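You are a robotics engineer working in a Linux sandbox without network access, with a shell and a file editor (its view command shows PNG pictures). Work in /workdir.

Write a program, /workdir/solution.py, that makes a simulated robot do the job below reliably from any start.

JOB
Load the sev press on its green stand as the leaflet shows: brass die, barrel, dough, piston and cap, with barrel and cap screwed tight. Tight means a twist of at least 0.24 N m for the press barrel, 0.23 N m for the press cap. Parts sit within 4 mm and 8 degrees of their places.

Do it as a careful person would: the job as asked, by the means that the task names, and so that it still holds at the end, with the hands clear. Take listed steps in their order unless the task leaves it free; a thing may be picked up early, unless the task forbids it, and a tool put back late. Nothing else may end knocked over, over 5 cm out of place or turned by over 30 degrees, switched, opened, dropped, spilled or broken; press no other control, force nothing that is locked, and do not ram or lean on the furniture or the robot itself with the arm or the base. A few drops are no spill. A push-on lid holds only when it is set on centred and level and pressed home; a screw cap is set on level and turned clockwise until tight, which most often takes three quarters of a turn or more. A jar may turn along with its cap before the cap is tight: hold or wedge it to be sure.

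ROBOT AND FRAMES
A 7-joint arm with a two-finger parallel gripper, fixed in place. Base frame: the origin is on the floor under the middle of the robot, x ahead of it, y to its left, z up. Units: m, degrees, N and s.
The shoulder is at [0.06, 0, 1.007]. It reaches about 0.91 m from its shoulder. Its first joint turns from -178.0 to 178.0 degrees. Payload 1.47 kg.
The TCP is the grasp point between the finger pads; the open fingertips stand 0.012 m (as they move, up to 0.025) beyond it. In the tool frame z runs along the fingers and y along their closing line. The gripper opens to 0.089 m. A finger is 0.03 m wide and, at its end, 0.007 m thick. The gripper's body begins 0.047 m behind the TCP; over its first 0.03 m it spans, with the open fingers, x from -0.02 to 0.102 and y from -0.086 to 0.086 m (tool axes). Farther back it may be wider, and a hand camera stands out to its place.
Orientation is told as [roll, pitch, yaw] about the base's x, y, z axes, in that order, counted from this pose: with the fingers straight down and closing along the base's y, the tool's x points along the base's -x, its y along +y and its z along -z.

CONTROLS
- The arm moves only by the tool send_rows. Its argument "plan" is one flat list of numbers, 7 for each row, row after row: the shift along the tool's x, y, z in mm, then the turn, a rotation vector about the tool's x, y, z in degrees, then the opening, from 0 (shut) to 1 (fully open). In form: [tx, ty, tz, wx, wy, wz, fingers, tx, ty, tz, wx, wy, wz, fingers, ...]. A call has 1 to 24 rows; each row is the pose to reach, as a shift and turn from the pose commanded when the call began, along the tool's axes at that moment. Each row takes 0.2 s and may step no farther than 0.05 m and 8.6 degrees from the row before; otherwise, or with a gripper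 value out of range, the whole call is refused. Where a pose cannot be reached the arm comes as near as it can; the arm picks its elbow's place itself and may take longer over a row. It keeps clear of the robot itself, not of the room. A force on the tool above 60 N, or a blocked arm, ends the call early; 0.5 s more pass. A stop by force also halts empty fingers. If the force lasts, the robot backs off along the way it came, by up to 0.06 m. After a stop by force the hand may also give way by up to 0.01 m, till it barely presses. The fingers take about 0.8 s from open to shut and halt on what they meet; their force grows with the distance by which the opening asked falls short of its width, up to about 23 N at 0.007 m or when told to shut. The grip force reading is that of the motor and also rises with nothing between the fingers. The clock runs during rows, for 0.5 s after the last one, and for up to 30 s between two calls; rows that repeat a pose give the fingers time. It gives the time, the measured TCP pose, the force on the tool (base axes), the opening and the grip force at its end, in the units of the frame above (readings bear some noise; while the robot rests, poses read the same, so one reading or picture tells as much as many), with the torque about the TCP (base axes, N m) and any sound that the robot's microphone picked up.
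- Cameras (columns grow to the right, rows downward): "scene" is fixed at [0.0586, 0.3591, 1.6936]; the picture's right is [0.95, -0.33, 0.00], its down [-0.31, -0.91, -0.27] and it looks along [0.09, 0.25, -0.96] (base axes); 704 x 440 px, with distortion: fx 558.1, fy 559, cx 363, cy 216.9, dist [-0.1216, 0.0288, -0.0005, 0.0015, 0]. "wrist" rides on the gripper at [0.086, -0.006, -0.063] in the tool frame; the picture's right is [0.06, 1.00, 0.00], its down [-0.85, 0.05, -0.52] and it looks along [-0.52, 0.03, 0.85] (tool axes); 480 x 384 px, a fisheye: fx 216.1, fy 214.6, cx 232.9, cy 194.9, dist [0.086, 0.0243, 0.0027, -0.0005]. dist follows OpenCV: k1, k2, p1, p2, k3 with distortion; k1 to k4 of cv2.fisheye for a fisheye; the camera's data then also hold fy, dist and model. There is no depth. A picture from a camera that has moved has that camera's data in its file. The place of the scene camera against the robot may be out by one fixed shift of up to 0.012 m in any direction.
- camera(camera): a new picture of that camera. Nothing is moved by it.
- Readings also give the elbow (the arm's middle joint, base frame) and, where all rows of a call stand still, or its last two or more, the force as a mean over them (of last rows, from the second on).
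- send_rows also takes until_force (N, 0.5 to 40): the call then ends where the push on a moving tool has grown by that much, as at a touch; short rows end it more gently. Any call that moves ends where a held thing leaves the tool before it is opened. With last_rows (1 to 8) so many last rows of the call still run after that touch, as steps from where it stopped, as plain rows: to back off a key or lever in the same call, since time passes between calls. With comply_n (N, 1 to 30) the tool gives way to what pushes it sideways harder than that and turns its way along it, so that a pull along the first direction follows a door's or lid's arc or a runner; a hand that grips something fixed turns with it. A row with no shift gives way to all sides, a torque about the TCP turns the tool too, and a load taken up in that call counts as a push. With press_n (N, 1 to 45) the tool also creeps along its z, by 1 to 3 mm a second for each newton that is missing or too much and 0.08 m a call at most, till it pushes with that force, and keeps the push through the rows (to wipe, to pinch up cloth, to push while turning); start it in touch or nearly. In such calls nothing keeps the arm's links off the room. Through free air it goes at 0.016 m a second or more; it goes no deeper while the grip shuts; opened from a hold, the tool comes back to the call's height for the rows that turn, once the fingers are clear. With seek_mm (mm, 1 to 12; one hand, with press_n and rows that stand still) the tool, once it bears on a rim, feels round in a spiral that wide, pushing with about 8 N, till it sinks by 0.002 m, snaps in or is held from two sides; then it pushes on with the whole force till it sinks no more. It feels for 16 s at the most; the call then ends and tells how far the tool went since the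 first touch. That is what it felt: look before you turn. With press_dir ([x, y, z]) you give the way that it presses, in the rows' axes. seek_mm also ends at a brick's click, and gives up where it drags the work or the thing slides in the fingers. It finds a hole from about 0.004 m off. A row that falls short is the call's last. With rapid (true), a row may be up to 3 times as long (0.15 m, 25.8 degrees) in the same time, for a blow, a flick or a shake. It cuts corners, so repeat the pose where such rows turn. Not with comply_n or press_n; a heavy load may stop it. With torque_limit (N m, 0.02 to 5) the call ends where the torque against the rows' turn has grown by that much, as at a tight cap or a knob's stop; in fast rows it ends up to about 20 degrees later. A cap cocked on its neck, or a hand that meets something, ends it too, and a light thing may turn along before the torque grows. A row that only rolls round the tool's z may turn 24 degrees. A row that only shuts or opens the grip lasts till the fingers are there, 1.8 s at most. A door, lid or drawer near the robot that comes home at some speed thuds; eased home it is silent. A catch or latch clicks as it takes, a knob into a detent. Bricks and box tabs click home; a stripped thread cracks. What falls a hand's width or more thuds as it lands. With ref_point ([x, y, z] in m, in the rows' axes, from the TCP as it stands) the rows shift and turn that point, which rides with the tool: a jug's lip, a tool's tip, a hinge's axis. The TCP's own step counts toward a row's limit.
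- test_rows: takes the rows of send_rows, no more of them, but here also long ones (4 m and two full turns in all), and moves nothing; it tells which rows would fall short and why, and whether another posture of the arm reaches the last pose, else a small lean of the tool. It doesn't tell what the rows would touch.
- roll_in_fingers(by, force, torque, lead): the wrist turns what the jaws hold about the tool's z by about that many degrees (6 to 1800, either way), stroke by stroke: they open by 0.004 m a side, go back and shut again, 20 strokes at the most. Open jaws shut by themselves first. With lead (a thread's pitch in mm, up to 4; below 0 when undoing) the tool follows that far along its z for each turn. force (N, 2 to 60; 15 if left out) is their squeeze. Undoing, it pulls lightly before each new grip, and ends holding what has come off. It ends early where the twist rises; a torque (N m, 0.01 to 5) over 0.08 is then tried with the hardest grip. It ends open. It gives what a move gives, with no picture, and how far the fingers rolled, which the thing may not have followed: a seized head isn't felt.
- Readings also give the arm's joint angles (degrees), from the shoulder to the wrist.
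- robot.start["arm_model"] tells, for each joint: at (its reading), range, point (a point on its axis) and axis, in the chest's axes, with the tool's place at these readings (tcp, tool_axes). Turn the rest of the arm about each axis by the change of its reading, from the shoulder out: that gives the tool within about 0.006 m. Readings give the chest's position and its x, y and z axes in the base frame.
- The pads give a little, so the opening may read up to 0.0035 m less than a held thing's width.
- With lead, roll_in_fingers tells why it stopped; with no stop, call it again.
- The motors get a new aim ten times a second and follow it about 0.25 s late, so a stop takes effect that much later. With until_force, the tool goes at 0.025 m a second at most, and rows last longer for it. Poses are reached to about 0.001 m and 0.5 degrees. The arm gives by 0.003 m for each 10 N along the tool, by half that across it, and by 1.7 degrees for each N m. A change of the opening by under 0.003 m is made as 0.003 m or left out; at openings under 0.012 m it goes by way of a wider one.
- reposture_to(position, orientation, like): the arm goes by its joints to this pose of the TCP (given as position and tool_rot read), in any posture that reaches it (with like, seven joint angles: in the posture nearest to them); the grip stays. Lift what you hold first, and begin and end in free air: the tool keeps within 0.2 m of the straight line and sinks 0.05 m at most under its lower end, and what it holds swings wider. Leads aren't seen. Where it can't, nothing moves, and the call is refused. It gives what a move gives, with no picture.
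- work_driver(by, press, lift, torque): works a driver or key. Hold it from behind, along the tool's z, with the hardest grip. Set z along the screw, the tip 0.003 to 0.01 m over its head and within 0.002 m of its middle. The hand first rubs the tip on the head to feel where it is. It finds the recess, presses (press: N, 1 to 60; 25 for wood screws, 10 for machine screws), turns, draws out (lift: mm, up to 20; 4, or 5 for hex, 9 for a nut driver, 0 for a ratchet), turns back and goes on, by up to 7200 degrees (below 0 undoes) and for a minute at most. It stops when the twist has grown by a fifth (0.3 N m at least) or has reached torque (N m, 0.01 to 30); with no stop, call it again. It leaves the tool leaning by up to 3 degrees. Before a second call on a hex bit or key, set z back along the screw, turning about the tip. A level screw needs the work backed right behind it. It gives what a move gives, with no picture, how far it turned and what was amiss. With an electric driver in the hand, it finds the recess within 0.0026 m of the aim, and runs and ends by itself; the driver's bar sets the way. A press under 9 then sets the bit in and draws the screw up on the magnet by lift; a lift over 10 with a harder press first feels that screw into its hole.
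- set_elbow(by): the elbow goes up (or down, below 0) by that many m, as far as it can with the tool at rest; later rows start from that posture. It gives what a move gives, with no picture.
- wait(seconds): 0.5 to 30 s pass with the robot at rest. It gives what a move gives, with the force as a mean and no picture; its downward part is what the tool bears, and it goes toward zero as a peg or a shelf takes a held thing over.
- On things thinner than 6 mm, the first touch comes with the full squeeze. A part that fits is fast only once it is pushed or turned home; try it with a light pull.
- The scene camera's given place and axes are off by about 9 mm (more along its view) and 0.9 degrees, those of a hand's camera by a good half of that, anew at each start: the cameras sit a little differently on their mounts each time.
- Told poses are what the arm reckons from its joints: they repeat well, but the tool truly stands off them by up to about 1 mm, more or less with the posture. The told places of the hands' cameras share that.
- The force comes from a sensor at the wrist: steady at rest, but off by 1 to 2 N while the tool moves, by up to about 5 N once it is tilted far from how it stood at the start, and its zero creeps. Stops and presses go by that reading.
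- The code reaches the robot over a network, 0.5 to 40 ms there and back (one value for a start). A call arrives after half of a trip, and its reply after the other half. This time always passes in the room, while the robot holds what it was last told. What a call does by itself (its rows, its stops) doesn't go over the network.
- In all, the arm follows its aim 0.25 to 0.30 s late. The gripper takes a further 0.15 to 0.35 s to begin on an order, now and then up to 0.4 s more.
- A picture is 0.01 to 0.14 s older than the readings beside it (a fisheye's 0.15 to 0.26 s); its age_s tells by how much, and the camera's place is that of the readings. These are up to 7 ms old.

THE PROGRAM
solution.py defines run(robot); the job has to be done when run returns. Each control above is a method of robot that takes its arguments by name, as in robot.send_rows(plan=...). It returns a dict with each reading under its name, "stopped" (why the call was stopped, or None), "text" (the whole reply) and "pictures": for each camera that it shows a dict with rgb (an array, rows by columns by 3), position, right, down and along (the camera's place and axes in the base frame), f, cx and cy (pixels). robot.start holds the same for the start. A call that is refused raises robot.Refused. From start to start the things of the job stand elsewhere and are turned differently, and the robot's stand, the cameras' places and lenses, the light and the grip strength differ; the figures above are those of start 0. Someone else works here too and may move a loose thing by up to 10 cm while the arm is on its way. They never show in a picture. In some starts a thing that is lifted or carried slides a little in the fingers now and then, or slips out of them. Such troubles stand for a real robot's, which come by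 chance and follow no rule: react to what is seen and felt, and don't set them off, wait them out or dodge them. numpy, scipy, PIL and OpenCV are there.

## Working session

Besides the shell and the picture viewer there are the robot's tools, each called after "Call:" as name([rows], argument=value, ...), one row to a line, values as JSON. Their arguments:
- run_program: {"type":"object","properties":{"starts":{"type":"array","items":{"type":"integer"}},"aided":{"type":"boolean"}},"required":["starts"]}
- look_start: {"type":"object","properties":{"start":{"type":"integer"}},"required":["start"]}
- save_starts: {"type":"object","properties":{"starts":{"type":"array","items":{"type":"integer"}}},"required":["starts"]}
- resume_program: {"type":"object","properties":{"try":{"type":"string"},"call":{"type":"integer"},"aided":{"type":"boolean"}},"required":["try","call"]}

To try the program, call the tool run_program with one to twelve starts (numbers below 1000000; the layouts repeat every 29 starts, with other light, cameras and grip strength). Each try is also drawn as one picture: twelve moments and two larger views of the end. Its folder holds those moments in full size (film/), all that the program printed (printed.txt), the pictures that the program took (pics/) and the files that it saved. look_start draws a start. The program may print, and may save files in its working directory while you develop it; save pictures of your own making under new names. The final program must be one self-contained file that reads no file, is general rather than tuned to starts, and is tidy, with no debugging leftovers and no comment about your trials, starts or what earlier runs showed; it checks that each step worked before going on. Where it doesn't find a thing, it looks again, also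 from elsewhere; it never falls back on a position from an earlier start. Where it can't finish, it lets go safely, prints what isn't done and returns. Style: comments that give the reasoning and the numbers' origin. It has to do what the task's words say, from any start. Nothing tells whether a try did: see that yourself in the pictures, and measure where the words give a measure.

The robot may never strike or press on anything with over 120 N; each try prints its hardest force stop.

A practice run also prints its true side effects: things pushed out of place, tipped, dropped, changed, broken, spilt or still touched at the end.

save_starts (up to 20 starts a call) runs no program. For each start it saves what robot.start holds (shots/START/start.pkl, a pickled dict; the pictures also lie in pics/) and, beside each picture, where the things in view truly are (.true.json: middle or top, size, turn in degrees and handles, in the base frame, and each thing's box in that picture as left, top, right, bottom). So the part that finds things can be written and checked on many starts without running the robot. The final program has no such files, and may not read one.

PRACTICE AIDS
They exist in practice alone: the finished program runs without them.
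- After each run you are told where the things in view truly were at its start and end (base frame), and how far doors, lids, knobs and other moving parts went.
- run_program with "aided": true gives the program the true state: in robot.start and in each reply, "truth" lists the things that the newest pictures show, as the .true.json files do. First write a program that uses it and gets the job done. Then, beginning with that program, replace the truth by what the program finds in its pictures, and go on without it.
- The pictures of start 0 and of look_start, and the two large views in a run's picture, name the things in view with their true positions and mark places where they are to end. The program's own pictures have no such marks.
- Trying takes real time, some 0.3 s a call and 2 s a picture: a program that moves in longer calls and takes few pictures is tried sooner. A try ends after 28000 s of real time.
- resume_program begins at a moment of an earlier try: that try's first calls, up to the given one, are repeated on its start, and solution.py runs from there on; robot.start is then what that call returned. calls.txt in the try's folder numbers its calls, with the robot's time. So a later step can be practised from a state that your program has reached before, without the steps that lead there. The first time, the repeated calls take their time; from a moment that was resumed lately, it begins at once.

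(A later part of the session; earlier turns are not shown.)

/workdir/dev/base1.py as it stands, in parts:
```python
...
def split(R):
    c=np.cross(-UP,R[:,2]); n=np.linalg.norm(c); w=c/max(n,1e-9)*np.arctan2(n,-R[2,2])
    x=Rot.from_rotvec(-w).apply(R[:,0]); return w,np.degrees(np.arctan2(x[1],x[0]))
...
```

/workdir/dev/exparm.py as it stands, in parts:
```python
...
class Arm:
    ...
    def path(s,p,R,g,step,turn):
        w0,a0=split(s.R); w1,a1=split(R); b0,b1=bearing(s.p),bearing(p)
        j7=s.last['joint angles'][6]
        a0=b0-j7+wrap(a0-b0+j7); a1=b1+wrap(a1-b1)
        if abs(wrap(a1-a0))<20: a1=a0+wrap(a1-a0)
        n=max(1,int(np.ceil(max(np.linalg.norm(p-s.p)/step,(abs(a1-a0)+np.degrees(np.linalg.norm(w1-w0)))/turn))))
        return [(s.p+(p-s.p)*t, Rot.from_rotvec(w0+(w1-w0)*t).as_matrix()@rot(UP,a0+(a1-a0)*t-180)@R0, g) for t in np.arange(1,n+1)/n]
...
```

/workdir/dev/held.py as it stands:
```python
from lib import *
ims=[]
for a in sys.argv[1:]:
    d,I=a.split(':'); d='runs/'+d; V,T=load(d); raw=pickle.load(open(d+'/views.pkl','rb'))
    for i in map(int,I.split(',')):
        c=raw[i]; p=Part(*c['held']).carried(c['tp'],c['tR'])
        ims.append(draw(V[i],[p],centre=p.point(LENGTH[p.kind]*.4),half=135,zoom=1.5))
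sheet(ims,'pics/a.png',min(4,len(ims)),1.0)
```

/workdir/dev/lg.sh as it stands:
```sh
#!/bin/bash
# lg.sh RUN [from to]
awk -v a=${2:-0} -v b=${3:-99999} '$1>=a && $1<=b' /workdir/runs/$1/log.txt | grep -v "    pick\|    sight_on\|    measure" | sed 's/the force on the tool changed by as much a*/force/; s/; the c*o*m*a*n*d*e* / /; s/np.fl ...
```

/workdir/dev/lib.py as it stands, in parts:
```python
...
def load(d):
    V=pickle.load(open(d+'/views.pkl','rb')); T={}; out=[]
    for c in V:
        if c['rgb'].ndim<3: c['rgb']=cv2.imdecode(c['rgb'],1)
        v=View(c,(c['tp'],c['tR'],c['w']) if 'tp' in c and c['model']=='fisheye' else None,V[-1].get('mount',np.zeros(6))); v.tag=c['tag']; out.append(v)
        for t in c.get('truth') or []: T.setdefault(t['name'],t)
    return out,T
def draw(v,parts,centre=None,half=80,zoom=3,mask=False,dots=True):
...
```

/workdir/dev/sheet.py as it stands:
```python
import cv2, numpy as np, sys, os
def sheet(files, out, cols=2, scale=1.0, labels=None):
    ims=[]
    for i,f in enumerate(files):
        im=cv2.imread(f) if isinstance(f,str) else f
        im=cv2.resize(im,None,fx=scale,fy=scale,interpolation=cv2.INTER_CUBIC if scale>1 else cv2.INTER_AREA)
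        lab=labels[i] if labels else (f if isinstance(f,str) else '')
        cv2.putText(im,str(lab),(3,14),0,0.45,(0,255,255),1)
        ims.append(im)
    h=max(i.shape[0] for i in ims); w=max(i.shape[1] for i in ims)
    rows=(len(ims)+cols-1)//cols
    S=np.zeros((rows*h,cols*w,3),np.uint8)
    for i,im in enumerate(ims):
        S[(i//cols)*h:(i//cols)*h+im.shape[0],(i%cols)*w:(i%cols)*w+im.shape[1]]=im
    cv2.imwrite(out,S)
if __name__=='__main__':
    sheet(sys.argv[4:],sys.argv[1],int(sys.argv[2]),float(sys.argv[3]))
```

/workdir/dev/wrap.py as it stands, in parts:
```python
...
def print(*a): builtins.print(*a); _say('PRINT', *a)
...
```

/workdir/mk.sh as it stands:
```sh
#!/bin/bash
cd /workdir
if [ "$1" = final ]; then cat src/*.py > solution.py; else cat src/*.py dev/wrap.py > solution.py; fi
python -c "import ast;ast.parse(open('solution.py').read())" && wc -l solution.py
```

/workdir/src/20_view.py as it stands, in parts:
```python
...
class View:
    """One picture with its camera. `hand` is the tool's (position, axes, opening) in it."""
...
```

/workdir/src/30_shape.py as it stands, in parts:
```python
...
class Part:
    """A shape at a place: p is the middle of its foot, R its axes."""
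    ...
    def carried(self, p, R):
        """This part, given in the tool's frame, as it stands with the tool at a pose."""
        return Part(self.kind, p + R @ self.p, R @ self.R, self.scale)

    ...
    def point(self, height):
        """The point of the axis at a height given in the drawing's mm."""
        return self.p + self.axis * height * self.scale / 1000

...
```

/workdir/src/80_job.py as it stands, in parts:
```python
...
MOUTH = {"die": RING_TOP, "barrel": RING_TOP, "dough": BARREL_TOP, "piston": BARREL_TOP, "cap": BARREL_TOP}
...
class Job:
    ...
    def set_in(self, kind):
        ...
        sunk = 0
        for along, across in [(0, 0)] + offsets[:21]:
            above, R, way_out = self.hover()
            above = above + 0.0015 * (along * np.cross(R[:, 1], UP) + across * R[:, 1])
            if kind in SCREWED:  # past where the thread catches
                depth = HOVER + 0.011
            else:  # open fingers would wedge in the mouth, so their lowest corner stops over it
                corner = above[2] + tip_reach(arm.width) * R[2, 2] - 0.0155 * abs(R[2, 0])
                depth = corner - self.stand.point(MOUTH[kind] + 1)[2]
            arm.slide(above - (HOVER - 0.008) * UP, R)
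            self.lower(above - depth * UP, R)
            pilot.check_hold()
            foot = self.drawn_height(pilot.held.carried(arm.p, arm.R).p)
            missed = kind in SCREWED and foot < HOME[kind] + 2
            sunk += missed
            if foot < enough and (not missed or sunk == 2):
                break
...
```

```bash
cd /workdir && cat > dev/sum.py <<'E'
import sys,re,glob
for p in sys.argv[1:]:
  for d in sorted(glob.glob('/workdir/runs/%s*'%p)):
    out=[]
    for l in open(d+'/log.txt'):
        l=re.sub(r'np\.float64','',l); w=l.split()
        if len(w)<3: continue
        if w[2]=='slide': out.append('S%s'%w[4] if w[3]=='SLID' else '.')
        elif w[2]=='set_in': out.append('in%.0f'%float(w[4].strip(',}')) if len(w)>4 else 'in?')
        elif w[2]=='probe': out.append('p'+w[3].strip('(,'))
        elif w[2]=='tighten' and w[3][0]!='{': out.append('T'+w[3])
        elif w[2]=='screw' and w[3][0]=='{': out.append('%.0f°'%float(w[4].strip(',')))
        elif w[2]=='sight_on_press': out.append('see'+(w[-2] if 'foot' in l and w[-1][0]=='v' else w[-3] if 'foot' in l else '-'))
        elif w[2]=='put_down': out.append('PUT')
        elif w[2]=='squeeze_gently': out.append('sq'+w[-1].strip(')'))
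        elif w[2]=='PRINT': out.append('|' if 'done' in w[-1] else '[%s@%s]'%(' '.join(w[4:7]),w[0]))
        elif w[2]=='REFUSED': out.append('REFUSED')
        elif 'thud' in l: out.append('thud')
        elif w[2]=='cpu': out.append('cpu'+w[3])
    print(d.split('/')[-1],' '.join(out))
E
python dev/sum.py 024
```

```text
024_start18 p82.2 . in84 p73.7 | . in76 see- see74.5 p173.8 S3.5 S3.7 . in80 see- see81.2 p181.1 T0.56 848° p173.9 | sq3.2 . in125 p139.4 | . in158 p170.0 | . in170 see- see170.5 T0.62 822° see- see162.4 | cpu43
024_start19 p81.4 . in84 p74.0 | S4.0 . in81 see- see80.8 p180.2 T0.54 715° p174.2 | sq5.3 . in129 p139.4 | . in159 p170.0 | S4.1 . . . in168 see- see169.2 T0.43 690° see- see162.6 | cpu41
024_start20 p81.5 . in84 p73.9 | [it slipped out@93] see- see- . . in74 see- see74.4 p173.5 S1.7 . in80 see- see79.9 p178.6 T0.57 602° p173.8 | sq3.0 . in125 p139.4 | . in159 p170.4 | S2.7 . in172 see- see167.9 T0.49 580° see- see162.9 | cpu56
024_start21 p82.4 . in84 p73.8 | . in80 see- see80.8 p179.6 T0.49 596° p174.5 | sq2.8 S6.8 . in120 p140.0 | . in160 p170.4 | S2.1 . . . in168 see- see169.2 T0.44 570° see- see164.5 | cpu41
024_start22 p81.2 . in83 p73.9 | S8.5 . . in75 see- see75.2 p173.7 S3.1 . in83 see- see80.3 p180.3 T0.52 779° p173.8 | sq3.3 . in126 p139.0 | . in159 p170.7 | [it slipped out@341] . in169 see- see169.2 T0.59 755° see- see162.6 | cpu51
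024_start23 p82.2 . in84 p73.8 | S4.0 . in82 see- see80.8 p180.1 T0.36 756° p173.9 | sq6.6 S1.6 . [it slipped out@217] p138.8 | . in160 p170.2 | . in169 see- see168.7 T0.4 713° see- see162.8 | cpu38
024_start5 p82.7 . in84 p73.7 | S2.2 . in83 see- see81.4 p180.4 T0.44 705° p174.7 | sq3.5 . in125 p140.1 | . in161 p171.3 | S2.6 . in170 see- see169.8 T0.69 682° see- see163.8 | cpu43
```

```bash
cd /workdir && grep -h squeeze_gently runs/0{17,18,22,23,24}*/log.txt | sed 's/np.float64//g' | awk '{gsub(/[(),]/,""); printf "%.1f %.1f %.1f %.1f%% %sN | ", $4*1000,$5*1000,$6*1000,100*(1-$6/$4),$7}'; echo; dev/lg.sh 024_start23 185 222 | cut -c1-170; grep -c . runs/024_start23/calls.txt; sed -n '200,218p' runs/024_start23/calls.txt | tr '\n' ';'
```

```text
44.3 36.3 39.1 11.7% 3.4N | 45.7 39.7 36.4 20.4% 13.5N | 42.8 35.8 37.1 13.3% 4.4N | 39.1 33.1 34.8 11.0% 3.7N | 43.2 35.2 35.7 17.4% 3.4N | 42.8 37.3 39.2 8.4% 2.5N | 41.0 34.9 34.9 14.9% 0.0N | 41.0 35.7 37.2 9.3% 3.4N | 43.2 36.7 37.1 14.1% 2.2N | 44.0 38.3 39.7 9.8% 4.4N | 45.3 39.4 38.7 14.6% 5.5N | 42.6 37.0 38.0 10.8% 2.5N | 41.4 35.2 34.7 16.2% 0.1N | 41.4 36.0 37.2 10.1% 3.7N | 40.0 34.8 36.3 9.3% 3.3N | 44.8 39.0 40.0 10.7% 3.5N | 42.6 37.1 38.3 10.1% 3.2N | 39.5 34.3 36.0 8.9% 3.1N | 41.7 36.2 37.6 9.8% 3.4N | 42.6 37.0 38.4 9.9% 3.9N | 45.2 39.4 40.5 10.4% 4.2N | 45.1 39.3 38.7 14.2% 4.6N | 42.3 36.8 38.4 9.2% 2.9N | 44.8 39.0 39.9 10.9% 3.2N | 39.9 34.7 34.4 13.8% 5.3N | 40.9 35.6 37.2 9.0% 3.0N | 40.4 35.2 36.7 9.2% 2.8N | 42.7 37.1 38.3 10.3% 3.3N | 45.4 39.5 41.8 7.9% 6.6N | 45.2 39.3 40.5 10.4% 3.5N | 
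190 347 squeeze_gently ((0.0454), (0.03952385445677149), 0.0418, 6.6) 
194 352 pick w 0.0410 2.7 v26 0.62 0.62 
197 356 slide SLID 1.6 dough [0.399 0.549 0.984] tilt 1 err [1. 1.2 0.6]/1 w 0.0410 2.9 v27 0.57 
200 357 slide same dough [0.399 0.549 0.984] tilt 0 err [1.1 1.1 0.2]/0 w 0.0410 2.8 v28 0.56 
217 385 stop row 5: the held thing left the tool [0.3981, 0.5486, 0.9486] F [0.3, 0.3, 0.1] Tz 0.0 w 0.0432 0.1 
217 385 PRINT dough: it slipped out of the fingers
354
200 357.5 s camera;201 359.2 s send_rows;202 360.4 s send_rows;203 362.0 s send_rows;204 363.6 s send_rows;205 365.2 s send_rows;206 366.8 s send_rows;207 368.4 s send_rows;208 370.0 s send_rows;209 371.6 s send_rows;210 373.2 s send_rows;211 374.8 s send_rows;212 376.4 s send_rows;213 377.9 s send_rows;214 379.6 s send_rows;215 381.1 s send_rows;216 382.7 s send_rows;217 385.1 s send_rows;218 387.1 s send_rows;
```

```bash
cd /workdir && python - <<'E'
import sys; sys.path.insert(0,'dev'); from sub import *
sub('80','self.stand.point(MOUTH[kind] + 1)[2]','self.stand.point(MOUTH[kind] + (3 if kind == "dough" else 1))[2]')
E
sed -i "s/elif w\[2\]=='sight_on_press':/elif w[2]=='sight_on_press' and w[3][0]!='{':/" dev/sum.py; ./mk.sh
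```

```text
1741 solution.py
```

Call:
run_program(starts=[24,25,26,27,28,45,29,31,36], aided=true)

```text
start 24: the program ran to its end; ended at 719 s after 407 calls; force stops 0; side effects: none; picture: runs/025_start24/film.png
truly, at the start (base frame, m): 
truly, at the end (base frame, m): 
truly, parts that move: teal mailer right lid wing turns from 90 (shut) to 0 (open) degrees: 0 at the start, 0 to 0 on the way, 0 at the end; teal mailer right back ear turns from 90 (shut) to 0 (open) degrees: 0 at the start, 0 to 0 on the way, 0 at the end; teal mailer right inner wall turns from 90 (shut) to 0 (open) degrees: 0 at the start, 0 to 0 on the way, 0 at the end; teal mailer right wall top turns from 90 (shut) to 0 (open) degrees: 0 at the start, 0 to 0 on the way, 0 at the end; teal mailer right outer wall turns from 90 (shut) to 0 (open) degrees: -0 at the start, -0 to -0 on the way, -0 at the end; teal mailer tuck flap turns from 90 (shut) to 0 (open) degrees: -0 at the start, -0 to -0 on the way, -0 at the end; teal mailer lid turns from 90 (shut) to 0 (open) degrees: -0 at the start, -0 to -0 on the way, -0 at the end; teal mailer back wall turns from 90 (shut) to 0 (open) degrees: -0 at the start, -0 to -0 on the way, -0 at the end
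die: done
barrel: done
dough: done
piston: done
cap: it has slid far in the fingers
cap: it slipped out of the fingers
cap: done

start 25: the program ran to its end; ended at 750 s after 431 calls; force stops 0; side effects: none; picture: runs/025_start25/film.png
truly, at the start (base frame, m): brass sev die middle [0.248, 0.645, 0.777], turned 44.0 degrees; gram flour dough middle [0.329, 0.212, 0.785], turned -137.0 degrees; press piston middle [0.434, 0.401, 0.768], turned 141.0 degrees; press barrel middle [0.281, 0.538, 0.778], turned 76.0 degrees; press cap middle [0.214, 0.419, 0.771], turned 141.0 degrees; steel gathiya die middle [0.193, 0.566, 0.777], turned 53.0 degrees; die rest middle [0.221, 0.603, 0.764], turned -37.0 degrees; peanut chikki bar middle [0.038, 0.703, 0.762], turned -27.0 degrees
truly, at the end (base frame, m): press barrel middle [0.36, 0.501, 0.871], turned -37.0 degrees; press cap middle [0.36, 0.501, 0.953], turned 177.0 degrees; dough saucer middle [0.395, 0.319, 0.757], turned 41.0 degrees; steel gathiya die middle [0.193, 0.566, 0.777], turned 53.0 degrees; die rest middle [0.221, 0.603, 0.764], turned -37.0 degrees
truly, parts that move: teal mailer right lid wing turns from 90 (shut) to 0 (open) degrees: 0 at the start, 0 to 0 on the way, 0 at the end; teal mailer right inner wall turns from 90 (shut) to 0 (open) degrees: 0 at the start, 0 to 0 on the way, 0 at the end; teal mailer right back ear turns from 90 (shut) to 0 (open) degrees: 0 at the start, 0 to 0 on the way, 0 at the end; teal mailer right wall top turns from 90 (shut) to 0 (open) degrees: 0 at the start, 0 to 0 on the way, 0 at the end; teal mailer right outer wall turns from 90 (shut) to 0 (open) degrees: -0 at the start, -0 to -0 on the way, -0 at the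 end; teal mailer tuck flap turns from 90 (shut) to 0 (open) degrees: -0 at the start, -0 to -0 on the way, -0 at the end; teal mailer lid turns from 90 (shut) to 0 (open) degrees: -0 at the start, -0 to -0 on the way, -0 at the end; teal mailer right front ear turns from 90 (shut) to 0 (open) degrees: -0 at the start, -0 to -0 on the way, -0 at the end
die: it cannot be made out in the fingers
die: done
barrel: done
dough: the fingers missed it
dough: done
piston: done
cap: done

start 26: the program ran to its end; ended at 584 s after 340 calls; force stops 0; side effects: none; picture: runs/025_start26/film.png
truly, at the start (base frame, m): brass sev die middle [0.3, 0.482, 0.764], turned 59.0 degrees; gram flour dough middle [0.507, 0.244, 0.776], turned 56.0 degrees; press piston middle [0.25, 0.614, 0.758], turned 21.0 degrees; press barrel middle [0.296, 0.349, 0.769], turned -56.0 degrees; press cap middle [0.456, 0.491, 0.761], turned -109.0 degrees; steel gathiya die middle [0.228, 0.43, 0.764], turned 36.0 degrees; die rest middle [0.266, 0.458, 0.752], turned -54.0 degrees; peanut chikki bar middle [0.16, 0.675, 0.751], turned -72.0 degrees
truly, at the end (base frame, m): press barrel middle [0.418, 0.401, 0.87], turned -120.0 degrees; press cap middle [0.418, 0.401, 0.958], turned -70.0 degrees; steel gathiya die middle [0.228, 0.43, 0.764], turned 36.0 degrees; dough saucer middle [0.414, 0.195, 0.746], turned 2.0 degrees; die rest middle [0.266, 0.458, 0.752], turned -54.0 degrees
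truly, parts that move: teal mailer right front ear turns from 90 (shut) to 0 (open) degrees: -0 at the start, -0 to -0 on the way, -0 at the end; teal mailer right inner wall turns from 90 (shut) to 0 (open) degrees: 0 at the start, 0 to 0 on the way, 0 at the end; teal mailer right wall top turns from 90 (shut) to 0 (open) degrees: 0 at the start, 0 to 0 on the way, 0 at the end; teal mailer right outer wall turns from 90 (shut) to 0 (open) degrees: -0 at the start, -0 to -0 on the way, -0 at the end; teal mailer front wall turns from 90 (shut) to 0 (open) degrees: 0 at the start, 0 to 0 on the way, 0 at the end; teal mailer right back ear turns from 90 (shut) to 0 (open) degrees: 0 at the start, 0 to 0 on the way, 0 at the end; teal mailer right lid wing turns from 90 (shut) to 0 (open) degrees: 0 at the start, 0 to 0 on the way, 0 at the end
die: done
barrel: done
dough: done
piston: done
cap: done

start 27: the program ran to its end; ended at 656 s after 351 calls; force stops 0; side effects: none; picture: runs/025_start27/film.png
truly, at the start (base frame, m): brass sev die middle [0.296, 0.627, 0.765], turned 40.0 degrees; gram flour dough middle [0.388, 0.254, 0.775], turned -74.0 degrees; press piston middle [0.492, 0.422, 0.757], turned 8.0 degrees; press barrel middle [0.314, 0.435, 0.768], turned -68.0 degrees; press cap middle [0.178, 0.437, 0.76], turned -142.0 degrees; dough saucer middle [0.423, 0.361, 0.746], turned 91.0 degrees; steel gathiya die middle [0.209, 0.575, 0.765], turned 30.0 degrees; die rest middle [0.25, 0.599, 0.752], turned -60.0 degrees
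truly, at the end (base frame, m): press barrel middle [0.363, 0.523, 0.868], turned -9.0 degrees; press cap middle [0.363, 0.523, 0.955], turned 62.0 degrees; dough saucer middle [0.423, 0.361, 0.746], turned 91.0 degrees; steel gathiya die middle [0.209, 0.575, 0.765], turned 30.0 degrees; die rest middle [0.25, 0.599, 0.752], turned -60.0 degrees
truly, parts that move: teal mailer right front ear turns from 90 (shut) to 0 (open) degrees: -0 at the start, -0 to -0 on the way, -0 at the end; teal mailer right inner wall turns from 90 (shut) to 0 (open) degrees: 0 at the start, 0 to 0 on the way, 0 at the end; teal mailer right wall top turns from 90 (shut) to 0 (open) degrees: 0 at the start, 0 to 0 on the way, 0 at the end; teal mailer right outer wall turns from 90 (shut) to 0 (open) degrees: -0 at the start, -0 to -0 on the way, -0 at the end; teal mailer front wall turns from 90 (shut) to 0 (open) degrees: 0 at the start, 0 to 0 on the way, 0 at the end
die: done
barrel: done
dough: done
piston: done
cap: done

start 28: the program ran to its end; ended at 3696 s after 1169 calls; force stops 0; side effects: none; picture: runs/025_start28/film.png
truly, at the start (base frame, m): brass sev die middle [0.039, 0.708, 0.768], turned 74.0 degrees; gram flour dough middle [0.14, 0.574, 0.779], turned -120.0 degrees; press piston middle [0.415, 0.571, 0.762], turned 101.0 degrees; press barrel middle [0.13, 0.661, 0.772], turned 124.0 degrees; press cap middle [0.066, 0.536, 0.765], turned -142.0 degrees; steel gathiya die middle [-0.007, 0.625, 0.768], turned 63.0 degrees; die rest middle [0.014, 0.665, 0.757], turned -27.0 degrees
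truly, at the end (base frame, m): brass sev die middle [0.222, 0.651, 0.816], turned 48.0 degrees; gram flour dough middle [0.14, 0.574, 0.779], turned -120.0 degrees; press piston middle [0.415, 0.571, 0.762], turned 101.0 degrees; press barrel middle [0.031, 1.02, 0.772], turned -139.0 degrees; press cap middle [0.066, 0.536, 0.765], turned -142.0 degrees; dough saucer middle [0.202, 0.508, 0.751], turned 25.0 degrees; steel gathiya die middle [-0.018, 0.634, 0.768], turned 80.0 degrees
truly, parts that move: teal mailer right inner wall turns from 90 (shut) to 0 (open) degrees: 0 at the start, 0 to 0 on the way, 0 at the end; teal mailer right wall top turns from 90 (shut) to 0 (open) degrees: 0 at the start, 0 to 0 on the way, 0 at the end; teal mailer right outer wall turns from 90 (shut) to 0 (open) degrees: -0 at the start, -0 to -0 on the way, -0 at the end; teal mailer right back ear turns from 90 (shut) to 0 (open) degrees: 0 at the start, 0 to 0 on the way, 0 at the end; teal mailer right lid wing turns from 90 (shut) to 0 (open) degrees: 0 at the start, 0 to 0 on the way, 0 at the end; teal mailer right front ear turns from 90 (shut) to 0 (open) degrees: -0 at the start, -0 to -0 on the way, -0 at the end; teal mailer back wall turns from 90 (shut) to 0 (open) degrees: -0 at the start, -0 to -0 on the way, -0 at the end; teal mailer front wall turns from 90 (shut) to 0 (open) degrees: 0 at the start, 0 to 0 on the way, 0 at the end
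die: done
barrel: it slipped out of the fingers
barrel: the arm met something
barrel: the arm met something
barrel: it slipped out of the fingers
barrel: the arm met something
barrel: the arm met something
barrel: it was not found
barrel: it was not found
barrel: it was not found
barrel: it was not found
barrel: it was not found
barrel: it was not found
barrel: it was not found
Stopped at the barrel: it could not be put in. Not done: barrel, dough, piston, cap.

start 45: the program ran to its end; ended at 683 s after 393 calls; force stops 0; side effects: none; picture: runs/025_start45/film.png
truly, at the start (base frame, m): brass sev die middle [0.264, 0.607, 0.757], turned 85.0 degrees; gram flour dough middle [0.4, 0.57, 0.768], turned 158.0 degrees; press piston middle [0.323, 0.411, 0.751], turned -160.0 degrees; press barrel middle [0.348, 0.223, 0.761], turned -15.0 degrees; press cap middle [0.179, 0.421, 0.753], turned 98.0 degrees
truly, at the end (base frame, m): press barrel middle [0.441, 0.473, 0.859], turned 54.0 degrees; press cap middle [0.441, 0.473, 0.946], turned -18.0 degrees; steel gathiya die middle [0.271, 0.515, 0.757], turned 91.0 degrees; dough saucer middle [0.463, 0.313, 0.739], turned 99.0 degrees; die rest middle [0.27, 0.561, 0.745], turned 1.0 degrees
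truly, parts that move: teal mailer right inner wall turns from 90 (shut) to 0 (open) degrees: 0 at the start, 0 to 0 on the way, 0 at the end; teal mailer right wall top turns from 90 (shut) to 0 (open) degrees: 0 at the start, 0 to 0 on the way, 0 at the end; teal mailer right front ear turns from 90 (shut) to 0 (open) degrees: -0 at the start, -0 to -0 on the way, -0 at the end; teal mailer right outer wall turns from 90 (shut) to 0 (open) degrees: -0 at the start, -0 to -0 on the way, -0 at the end; teal mailer right back ear turns from 90 (shut) to 0 (open) degrees: 0 at the start, 0 to 0 on the way, 0 at the end; teal mailer right lid wing turns from 90 (shut) to 0 (open) degrees: 0 at the start, 0 to 0 on the way, 0 at the end
die: done
barrel: done
dough: done
piston: done
cap: done

start 29: the program ran to its end; ended at 855 s after 502 calls; force stops 0; side effects: none; picture: runs/025_start29/film.png
truly, at the start (base frame, m): brass sev die middle [0.12, 0.636, 0.767], turned 32.0 degrees; gram flour dough middle [0.119, 0.51, 0.781], turned -71.0 degrees; press piston middle [0.039, 0.764, 0.762], turned 93.0 degrees; press barrel middle [0.344, 0.493, 0.773], turned -114.0 degrees; press cap middle [-0.008, 0.472, 0.755], turned 135.0 degrees; dough saucer middle [0.185, 0.371, 0.749], turned 72.0 degrees
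truly, at the end (base frame, m): press barrel middle [0.231, 0.561, 0.879], turned 107.0 degrees; press cap middle [0.231, 0.561, 0.972], turned 91.0 degrees; dough saucer middle [0.185, 0.371, 0.749], turned 72.0 degrees; steel gathiya die middle [0.061, 0.568, 0.767], turned 47.0 degrees; die rest middle [0.092, 0.602, 0.755], turned -43.0 degrees
truly, parts that move: teal mailer right inner wall turns from 90 (shut) to 0 (open) degrees: 0 at the start, 0 to 0 on the way, 0 at the end; teal mailer right wall top turns from 90 (shut) to 0 (open) degrees: 0 at the start, 0 to 0 on the way, 0 at the end; teal mailer right front ear turns from 90 (shut) to 0 (open) degrees: -0 at the start, -0 to -0 on the way, -0 at the end; teal mailer right outer wall turns from 90 (shut) to 0 (open) degrees: -0 at the start, -0 to -0 on the way, -0 at the end; teal mailer right back ear turns from 90 (shut) to 0 (open) degrees: 0 at the start, 0 to 0 on the way, 0 at the end; teal mailer front wall turns from 90 (shut) to 0 (open) degrees: 0 at the start, 0 to 0 on the way, 0 at the end; teal mailer right lid wing turns from 90 (shut) to 0 (open) degrees: 0 at the start, 0 to 0 on the way, 0 at the end
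die: it slipped out of the fingers
die: done
barrel: it slipped out of the fingers
barrel: done
dough: done
piston: done
cap: done

start 31: the program ran to its end; ended at 633 s after 351 calls; force stops 0; side effects: none; picture: runs/025_start31/film.png
truly, at the start (base frame, m): brass sev die middle [0.328, 0.593, 0.775], turned 170.0 degrees; gram flour dough middle [0.227, 0.385, 0.783], turned 159.0 degrees; press piston middle [0.289, 0.407, 0.767], turned 65.0 degrees; press barrel middle [0.53, 0.486, 0.777], turned 51.0 degrees; press cap middle [0.476, 0.383, 0.77], turned -155.0 degrees; dough saucer middle [0.363, 0.257, 0.757], turned 20.0 degrees; die rest middle [0.282, 0.601, 0.763], turned -100.0 degrees; steel gathiya die middle [0.238, 0.609, 0.775], turned -10.0 degrees; leaflet middle [0.588, 0.701, 0.886], turned -53.0 degrees
truly, at the end (base frame, m): press barrel middle [0.404, 0.504, 0.867], turned 98.0 degrees; press cap middle [0.404, 0.504, 0.947], turned 138.0 degrees; dough saucer middle [0.363, 0.257, 0.757], turned 20.0 degrees; steel gathiya die middle [0.238, 0.609, 0.775], turned -10.0 degrees; die rest middle [0.282, 0.601, 0.763], turned -100.0 degrees
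truly, parts that move: teal mailer right inner wall turns from 90 (shut) to 0 (open) degrees: 0 at the start, 0 to 0 on the way, 0 at the end; teal mailer right wall top turns from 90 (shut) to 0 (open) degrees: 0 at the start, 0 to 0 on the way, 0 at the end; teal mailer right lid wing turns from 90 (shut) to 0 (open) degrees: 0 at the start, 0 to 0 on the way, 0 at the end; teal mailer right back ear turns from 90 (shut) to 0 (open) degrees: 0 at the start, 0 to 0 on the way, 0 at the end; teal mailer right outer wall turns from 90 (shut) to 0 (open) degrees: -0 at the start, -0 to -0 on the way, -0 at the end
die: done
barrel: done
dough: done
piston: done
cap: done

start 36: the program ran to its end; ended at 789 s after 418 calls; force stops 0; side effects: none; picture: runs/025_start36/film.png
truly, at the start (base frame, m): brass sev die middle [0.057, 0.551, 0.764], turned -140.0 degrees; gram flour dough middle [0.198, 0.664, 0.777], turned -33.0 degrees; press piston middle [0.316, 0.61, 0.759], turned -177.0 degrees; press barrel middle [0.375, 0.47, 0.77], turned 26.0 degrees; press cap middle [0.117, 0.417, 0.762], turned 14.0 degrees; dough saucer middle [0.229, 0.272, 0.747], turned 56.0 degrees
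truly, at the end (base frame, m): press barrel middle [0.215, 0.53, 0.873], turned 40.0 degrees; press cap middle [0.215, 0.53, 0.963], turned 107.0 degrees; dough saucer middle [0.229, 0.272, 0.747], turned 56.0 degrees; steel gathiya die middle [-0.02, 0.522, 0.764], turned 23.0 degrees; die rest middle [0.02, 0.539, 0.752], turned -67.0 degrees
truly, parts that move: teal mailer right front ear turns from 90 (shut) to 0 (open) degrees: -0 at the start, -0 to -0 on the way, -0 at the end; teal mailer right inner wall turns from 90 (shut) to 0 (open) degrees: 0 at the start, 0 to 0 on the way, 0 at the end; teal mailer front wall turns from 90 (shut) to 0 (open) degrees: 0 at the start, 0 to 0 on the way, 0 at the end; teal mailer right wall top turns from 90 (shut) to 0 (open) degrees: 0 at the start, 0 to 0 on the way, 0 at the end; teal mailer right outer wall turns from 90 (shut) to 0 (open) degrees: -0 at the start, -0 to -0 on the way, -0 at the end
die: done
barrel: done
dough: done
piston: done
cap: it slipped out of the fingers
cap: the arm met something
cap: done
```

```bash
cd /workdir; python dev/sum.py 025; dev/lg.sh 025_start28 75 330 | cut -c1-175 | head -70
```

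```text
025_start24 p80.5 . in84 p74.0 | . in80 see79.9 p180.0 T0.6 671° p174.2 | sq3.5 . in127 p139.8 | . in159 p170.6 | S11.3 [it has slid@271] PUT [it slipped out@299] S3.4 . in169 see169.0 T0.41 640° see163.8 | cpu52
025_start25 p80.7 [it cannot be@60] PUT . in82 p73.8 | S2.8 . in81 see78.4 p180.4 T0.51 680° p174.4 | sq0.0 [the fingers missed@209] sq3.7 S2.6 . in124 p139.9 | S2.4 . in160 p170.9 | S3.1 . . . in169 see169.3 T0.4 659° see164.2 | cpu51
025_start26 p81.2 . in84 p73.8 | . in80 see79.4 p179.0 T0.52 612° p174.0 | sq3.8 . in127 p139.3 | . in160 p170.4 | S9.6 . in168 see167.9 T0.39 628° see162.0 | cpu37
025_start27 p82.3 . in84 p74.0 | . in83 see79.7 p181.7 T0.68 879° p174.4 | sq3.6 . in127 p140.0 | . in158 p170.5 | . in171 see170.2 T0.42 856° see163.2 | cpu36
025_start28 p82.3 . in86 p74.2 | thud [it slipped out@99] see- S1.7 . . in74 [the arm met@166] [the arm met@169] see75.3 p174.0 thud [it slipped out@205] thud see- [the arm met@311] [the arm met@317] [it was not@433] [it was not@555] [it was not@677] [it was not@799] [it was not@921] [it was not@1043] [it was not@1165] [at the barrel:@1165] cpu453
025_start29 p83.1 [it slipped out@59] . in84 p73.8 | thud [it slipped out@134] see- . . in75 see75.0 p173.8 S3.6 S2.8 . in83 see79.0 p180.1 T0.57 762° p173.9 | sq3.7 . in127 p139.9 | S5.6 . in158 p170.7 | . in170 see169.0 T0.53 737° see163.7 | cpu64
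025_start31 p82.2 . in84 p73.7 | . in82 see80.8 p180.2 T0.62 788° p173.8 | sq2.5 . in128 p139.5 | . in160 p169.6 | . in169 see169.1 T0.42 767° see162.4 | cpu37
025_start36 p82.9 . in84 p73.6 | . in82 see81.3 p180.7 T0.62 863° p173.5 | sq3.6 . in127 p138.6 | . in159 p170.0 | thud [it slipped out@273] see- [the arm met@316] PUT S6.0 . in169 see169.5 T0.41 837° see162.4 | cpu48
025_start45 p82.3 . in83 p73.8 | . in82 see78.9 p181.1 T0.71 825° p174.3 | sq3.6 . in130 p139.3 | S2.1 . in158 p170.1 | S5.9 . S5.3 . S4.7 . in170 see169.3 T0.49 801° see162.7 | cpu50
 76 125 stop row 13: force [0.2232, 0.6506, 0.8429] F [-0.2, 0.1, 0.7] Tz 0.0 w 0.0 22.1 
 77 126 stop row 4: force [0.2231, 0.6506, 0.8429] F [-0.2, -0.1, 0.8] Tz 0.0 w 0.0 22.1 
 80 132 probe (74.2, 67.5) 
 80 132 PRINT die: done
 87 139 locate barrel [0.13 0.661 0.772] tilt 90 err [0.1 0.5 0.4]/90 sup 0.91 v16 
 87 139 choose_grip cost 0.39 slant 90 lean 0 cam 1.00 open 0.062 
 97 159 pick w 0.0492 27.9 v18 0.69 0.68 
 99 160 stop row 7: the held thing left the tool [0.0734, 0.6678, 0.9323] F [-0.3, 0.1, 0.8] Tz -0.01 w 0.0384 0.1 {'heard': 'thud'} 
 99 160 PRINT barrel: it slipped out of the fingers
107 172 sight_on_press None v20 
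122 183 take_stock dough [0.14 0.573 0.778] 0; steel die [-0.019 0.634 0.765] 1; piston [0.415 0.57 0.762] 1; cap [0.066 0.535 0.764] 106; barrel [0.1
128 199 locate barrel [0.153 0.743 0.772] tilt 90 err [1.3 0.1 0.3]/90 sup 0.88 v27 (10s)
128 199 choose_grip cost 0.78 slant 70 lean 20 cam -0.94 open 0.062 
140 219 pick w 0.0488 27.1 v29 0.75 0.75 (11s)
144 226 slide SLID 1.7 barrel [0.224 0.65 0.897] tilt 2 err [-1. -0.3 -0.2]/178 w 0.0484 27.0 v30 0.77 
147 228 slide same barrel [0.223 0.65 0.898] tilt 0 err [-0.8 -0.6 -0.5]/180 w 0.0484 27.1 v31 0.74 
151 235 stop row 15: force [0.216, 0.6511, 0.8716] F [-0.9, -0.2, -1.0] Tz 0.02 w 0.0484 27.3 
152 237 stop row 8: force [0.216, 0.651, 0.8673] F [-1.3, 0.1, 0.6] Tz 0.04 w 0.0484 26.8 
153 239 stop row 4: force [0.216, 0.6511, 0.8673] F [-1.0, -0.1, 1.0] Tz 0.01 w 0.0484 27.5 
157 242 slide same barrel [0.223 0.651 0.898] tilt 0 err [-1.5 -0.4 -0.5]/180 w 0.0484 27.0 v32 0.75 
159 248 stop row 19: force [0.2159, 0.6506, 0.8674] F [-1.4, 0.3, 0.7] Tz 0.03 w 0.0484 26.9 
160 250 stop row 3: force [0.2159, 0.6508, 0.8674] F [-1.3, 0.1, 0.5] Tz 0.0 w 0.0484 26.5 
163 256 set_in {'foot': 73.892, 'sunk': 2, 'along': 0, 'across': 0}
166 258 stop row 3: the arm was blocked (arm near the robot's [0.1598, 0.6588, 0.9265] F [-0.5, 0.4, 1.8] Tz -0.06 w 0.0888 0.0 
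166 258 PRINT barrel: the arm met something
169 263 stop row 3: the arm was blocked (arm near the robot's [0.1595, 0.6613, 0.9784] F [-0.6, -0.1, 0.0] Tz 0.0 w 0.0888 0.0 
169 263 PRINT barrel: the arm met something
176 280 sight_on_press barrel [0.224 0.65 0.866] tilt 1 err [0.1 0.5 0.2]/180 foot 75.3 v34 
184 294 stop row 20: force [0.2183, 0.6288, 0.9377] F [-0.6, 0.0, 1.0] Tz 0.0 w 0.0 20.5 
185 295 stop row 3: force [0.2187, 0.6284, 0.9377] F [-1.0, -0.2, 0.7] Tz -0.01 w 0.0 20.8 
187 299 probe (174.0, 170.5) 
193 306 locate barrel [0.225 0.65 0.866] tilt 180 err [ 0.9 0.3 -0.1]/180 sup 0.69 v36 
193 306 choose_grip cost 3.13 slant 90 lean 90 cam -1.00 open 0.062 (3s)
203 335 pick w 0.0492 27.6 v38 0.75 0.75 (4s)
205 343 stop row 10: the held thing left the tool [0.234, 0.646, 1.0638] F [-0.1, -1.7, 0.5] Tz -0.24 w 0.0384 0.0 {'heard': 'thud'} 
205 343 PRINT barrel: it slipped out of the fingers
206 346 stop [0.2339, 0.646, 1.0642] F [-1.0, -1.7, 0.3] Tz -0.31 w 0.0888 0.0 {'heard': 'thud'} 
212 361 sight_on_press None v40 
227 398 take_stock dough [0.14 0.573 0.778] 0; steel die [-0.018 0.634 0.766] 1; piston [0.415 0.57 0.762] 2; cap [0.067 0.536 0.764] 106; barrel [-0.
249 480 take_stock dough [0.14 0.573 0.778] 1; steel die [-0.018 0.634 0.766] 1; piston [0.415 0.57 0.762] 1; cap [0.066 0.536 0.764] 106; barrel [-0.
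270 552 take_stock dough [0.14 0.574 0.78 ] 0; steel die [-0.018 0.634 0.768] 2; piston [-0.114 0.817 0.762] 6; cap [0.066 0.536 0.765] 109; barrel [-
291 629 take_stock dough [0.14 0.573 0.778] 1; steel die [-0.018 0.634 0.768] 2; piston [0.415 0.57 0.761] 4; cap [0.066 0.536 0.764] 107 spots 22 (9s
306 676 take_stock dough [0.14 0.573 0.778] 0; steel die [-0.018 0.634 0.766] 1; piston [0.415 0.57 0.762] 2; cap [0.066 0.535 0.764] 107; barrel [-0.
311 712 stop row 12: the arm was blocked (arm near the robot's [-0.1739, 0.7794, 0.8913] F [-0.8, -0.4, 1.1] Tz -0.08 w 0.0888 0.1 
311 712 PRINT barrel: the arm met something
317 720 stop row 12: the arm was blocked (arm near the robot's [-0.1737, 0.7797, 0.8914] F [-1.0, -0.6, 1.2] Tz -0.09 w 0.0888 0.1 
317 720 PRINT barrel: the arm met something
```

```bash
cd /workdir && grep -h "'sunk': 1" runs/0{22,23,24,25}*/log.txt | head; grep -h "blocked" runs/0{17,18,22,23,24,25}*/log.txt | wc -l; grep -l "blocked" runs/0{17,18,22,23,24,25}*/log.txt; dev/lg.sh 025_start36 270 345 | cut -c1-175;  dev/lg.sh 025_start25 50 70 | cut -c1-175; dev/lg.sh 025_start25 195 240 | cut -c1-175; cat > dev/t34.py <<'E'
from lib import *
ims=[]
for d,i in (('023_start12',19),('023_start12',27),('024_start22',21),('024_start22',29)):
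    raw=pickle.load(open('runs/'+d+'/views.pkl','rb')); c=raw[i]; c['rgb']=cv2.imdecode(c['rgb'],1)
    v=View(c,(c['tp'],c['tR'],c['w']),c['mount']); p=Part(*c['held']).carried(c['tp'],c['tR'])
    print([t['tilt'] for t in c['truth'] if 'barrel' in t['name']])
    ims.append(draw(v,[p],centre=p.point(65),half=100,zoom=2.2,dots=False))
sheet(ims,'pics/a.png',4,1.0)
E
python dev/t34.py
```

```text
7
runs/022_start6/log.txt
runs/025_start28/log.txt
runs/025_start36/log.txt
271 474 pick w 0.0088 22.9 v35 0.70 0.70 
273 476 stop row 7: the held thing left the tool [0.1196, 0.4225, 0.9427] F [0.2, -0.4, 0.6] Tz 0.0 w 0.0 18.5 {'heard': 'thud'} 
273 476 PRINT cap: it slipped out of the fingers
280 484 sight_on_press None v37 
296 500 take_stock steel die [-0.02 0.523 0.762] 1; cap [0.116 0.462 0.762] 106 spots 39 (6s)
302 513 locate cap [0.116 0.464 0.763] tilt 106 err [0.8 0.6 0.7]/106 sup 0.69 v44 (7s)
302 513 choose_grip cost 0.54 slant 100 lean 6 cam -0.98 open 0.023 
313 533 pick w 0.0101 22.7 v46 0.70 0.70 (8s)
316 540 stop row 9: the arm was blocked (arm near the robot's [0.2017, 0.5379, 1.1153] F [1.6, -0.3, -5.3] Tz -0.09 w 0.0101 23.3 
316 540 PRINT cap: the arm met something
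322 565 stop row 10: force [0.3707, 0.4545, 0.7847] F [0.6, -0.2, -2.2] Tz 0.01 w 0.0101 22.6 
323 567 stop row 4: force [0.3707, 0.4542, 0.7845] F [0.5, 0.0, -1.9] Tz -0.02 w 0.0101 23.1 
327 574 put_down 
334 584 locate cap [0.378 0.452 0.763] tilt 107 err [0.5 0.5 0.9]/106 sup 0.72 v48 
334 584 choose_grip cost 0.43 slant 100 lean 7 cam -0.98 open 0.023 
345 605 pick w 0.0101 23.2 v50 0.71 0.71 
 57 95 pick w 0.0481 27.2 v13 0.60 0.60 
 60 99 PRINT die: it cannot be made out in the fingers
 65 114 stop row 16: force [0.1007, 0.5007, 0.7773] F [0.4, -0.8, 0.7] Tz 0.01 w 0.0481 27.7 
 66 115 stop row 3: force [0.1006, 0.5007, 0.7773] F [0.2, -0.3, 0.3] Tz 0.01 w 0.0481 27.5 
 68 120 put_down 
198 352 locate dough [0.33 0.212 0.786] tilt 0 err [0.5 0. 1.2]/0 sup 0.86 v29 
198 352 choose_grip cost 0.04 slant 0 lean 0 cam -0.00 open 0.053 
207 370 squeeze_gently ((0.04), (0.034006135402649205), 0.0335, 0.0) 
209 376 PRINT dough: the fingers missed it
231 397 take_stock steel die [0.194 0.566 0.775] 3; piston [0.435 0.4 0.768] 2; cap [0.216 0.419 0.77 ] 109; dough [0.309 0.309 0.784] 1 spots 23 (8s)
237 412 locate dough [0.309 0.309 0.784] tilt 0 err [ 0.7 -0.2 -0.6]/0 sup 0.82 v39 (9s)
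237 412 choose_grip cost 0.00 slant 0 lean 0 cam 0.00 open 0.053 
[180]
[0]
[180]
[1]
```

View /workdir/pics/a.png

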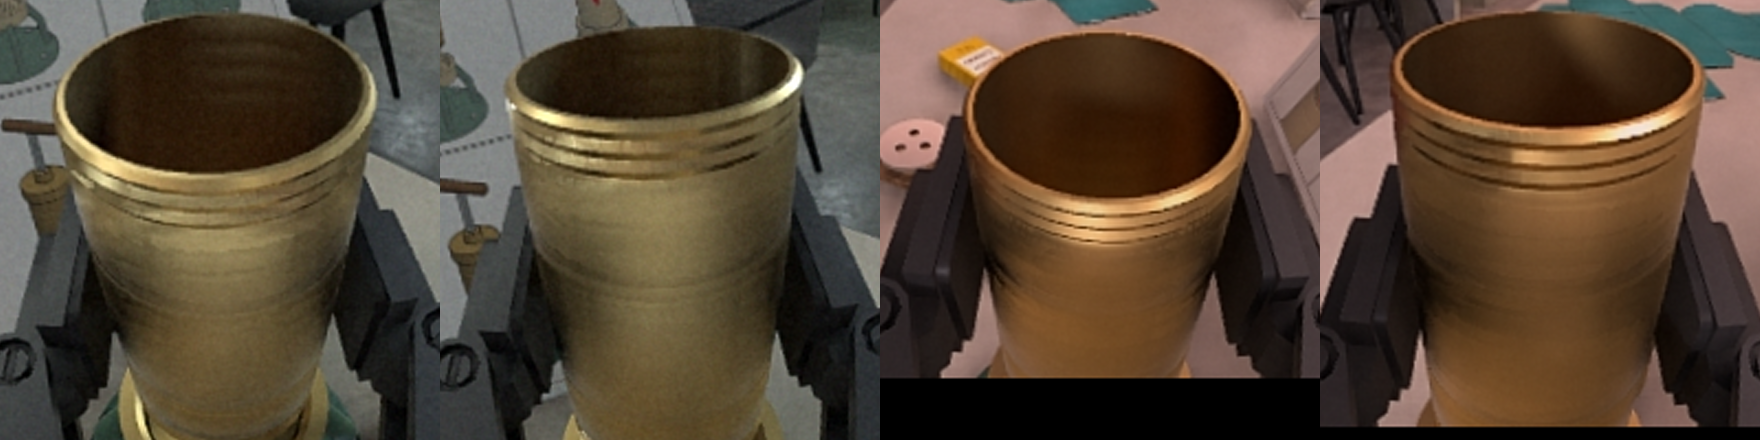

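```bash
cd /workdir && cat src/60_chain.py src/15_hand.py; grep -h "blocked" runs/022_start6/log.txt | cut -c1-250; python dev/held.py 025_start25:13,14 025_start45:36,37
```

```text
# ---------------------------------------------------------------- kinematics

class Chain:
    """The arm's kinematics, for many poses at once. Joint angles are in degrees."""

    def __init__(self, start):
        model, chest = start["arm_model"], np.array(start["chest position"])
        self.at, self.axis = np.array(model["at"]), unit(np.array(model["axis"]))
        self.point, self.tcp = chest + model["point"], chest + model["tcp"]
        self.tool = np.array(model["tool_axes"]).T
        # Keep 10 degrees from every stop, and the elbow from being straight or folded up.
        self.low, self.high = (np.array(model["range"]) + [10, -10]).T
        self.low[3], self.high[3] = 36, 168

    def forward(self, q):
        """TCP positions, tool axes, and a point and the axis of each joint."""
        R, shift = np.tile(np.eye(3), (len(q), 1, 1)), np.zeros((len(q), 3))
        points, axes = [], []
        for point, axis, change in zip(self.point, self.axis, np.radians(q - self.at).T):
            points.append(R @ point + shift)
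            axes.append(R @ axis)
            R = R @ turned(change[:, None] * axis)
            shift = points[-1] - R @ point
        return R @ self.tcp + shift, R @ self.tool, np.stack(points, 1), np.stack(axes, 1)

    def solve(self, P, R):
        """Elbow-up joint angles for tool poses, and their strain: 0 easy, inf out of reach."""
        out = bearing(P - 0.25 * R[:, :, 2])  # the wrist is 0.25 m behind the TCP
        q = np.tile([0.0, 20, 0, 100, 0, 60, 0], (len(P), 1))
        q[:, 0], q[:, 6] = out, wrap(out - camera_side(R))
        for _ in range(24):
            p, r, points, axes = self.forward(q)
            miss = np.hstack([P - p, 0.2 * rotvec(R @ r.transpose(0, 2, 1))])
            J = np.concatenate([np.cross(axes, p[:, None] - points), 0.2 * axes], 2)
            J[:, 2] = 0  # the third joint would only swing the elbow aside
            gram = J.transpose(0, 2, 1) @ J + 2e-4 * np.eye(6)
            step = np.degrees(J @ np.linalg.solve(gram, miss[..., None]))[..., 0]
            q += step / np.maximum(np.abs(step).max(1, keepdims=True) / 20, 1)
            q[:, 6] = wrap(q[:, 6])
            q[:, :6] = np.clip(q, self.low, self.high)[:, :6]
        spare = np.minimum(q - self.low, self.high - q).min(1)
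        # A straight wrist makes its two roll joints race, so it counts as strain too.
        strain = np.clip(1 - spare / 15, 0, 1) + np.clip(1 - q[:, 5] / 25, 0, 1.5)
        return q, np.where((np.linalg.norm(miss, axis=1) < 0.0005) & (spare >= 0), strain, np.inf)


# ---------------------------------------------------------------- the hand's shape

def tip_reach(width):
    """How far the fingertips stand beyond the TCP.

    They ride on swinging links, so they follow an arc from 12 mm (open) to 25 mm (shut).
    """
    return 0.025 - 0.013 * (np.clip(width, 0, OPEN) / OPEN) ** 3


def prism(near, far, step):
    """Points (m) on the solid between two rectangles, each (z, x from, to, y from, to) in mm."""
    spans = near[2] - near[1], near[4] - near[3], near[0] - far[0]
    ticks = [np.linspace(0, 1, int(np.ceil(span / step)) + 1) for span in spans]
    share = np.stack(np.meshgrid(*ticks), -1).reshape(-1, 3)
    u, v, w = share[((share == 0) | (share == 1)).any(1)].T
    z, x0, x1, y0, y1 = (np.outer(1 - w, near) + np.outer(w, far)).T
    return np.stack([x0 + u * (x1 - x0), y0 + v * (y1 - y0), z], 1) / 1000


def hand_pieces(width, grow=0):
    """The gripper's convex pieces in the tool frame, as measured in pictures of it."""
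    y, tip = 500 * width, 1000 * tip_reach(width)
    sections = [((tip + grow, -15.5, 15.5, y, y + 7), (tip - 41, -15.5, 15.5, y, y + 7), 9),      # pad
                ((tip - 9, -9, 9, y + 7, y + 13), (tip - 41, -9, 9, y + 7, y + 13), 12),          # its rib
                ((tip - 41, -14, 14, y + 2, y + 16), (tip - 68, -14, 14, y - 8, y + 40), 15),     # links
                ((tip - 68, -9, 9, y + 10, y + 40), (tip - 90, -9, 9, y + 10, y + 42), 20)]
    wider = grow * np.array([0, -1, 1, -1, 1])
    finger = [prism(near + wider, far + wider, step) for near, far, step in sections]
    body = prism((-48, -25, 25, -51, 51) + wider, (-155, -38, 38, -51, 51) + wider, 22)
    return finger + [piece * [1, -1, 1] for piece in finger] + [body]


def hand_points(width, eye):
    """Points all over gripper, camera and wrist; `eye` is the camera's place in the tool frame."""
    x, y, z = 1000 * eye
    camera = x - 16, x + 22, y - 16, y + 16
    return np.vstack(hand_pieces(width) + [
        prism((z + 3, *camera), (z - 34, *camera), 20),
        prism((z - 20, x - 20, x - 10, -6, 6), (-125, 35, 45, -6, 6), 20),       # its bracket
        prism((-82, -58, -32, -20, 20), (-120, -58, -32, -20, 20), 26),          # block on the back
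        prism((-155, -35, 35, -35, 35), (-300, -38, 38, -38, 38), 36)])
231  413   stop row 10: the arm was blocked (hand on something ou  [0.433, 0.5494, 0.9359] F [0.6, 2.3, -2.9] Tz -0.05 w 0.0168 0.0  
236  424   stop row 3: the arm was blocked (hand on something out  [0.4325, 0.5513, 0.9373] F [-2.2, -0.6, -6.1] Tz 0.01 w 0.0216 0.0  Traceback (most recent call last):
  File "/workdir/dev/held.py", line 6, in <module>
    c=raw[i]; p=Part(*c['held']).carried(c['tp'],c['tR'])
                ~~~~^^^^^^^^^^^^
TypeError: lib.Part() argument after * must be an iterable, not NoneType
```

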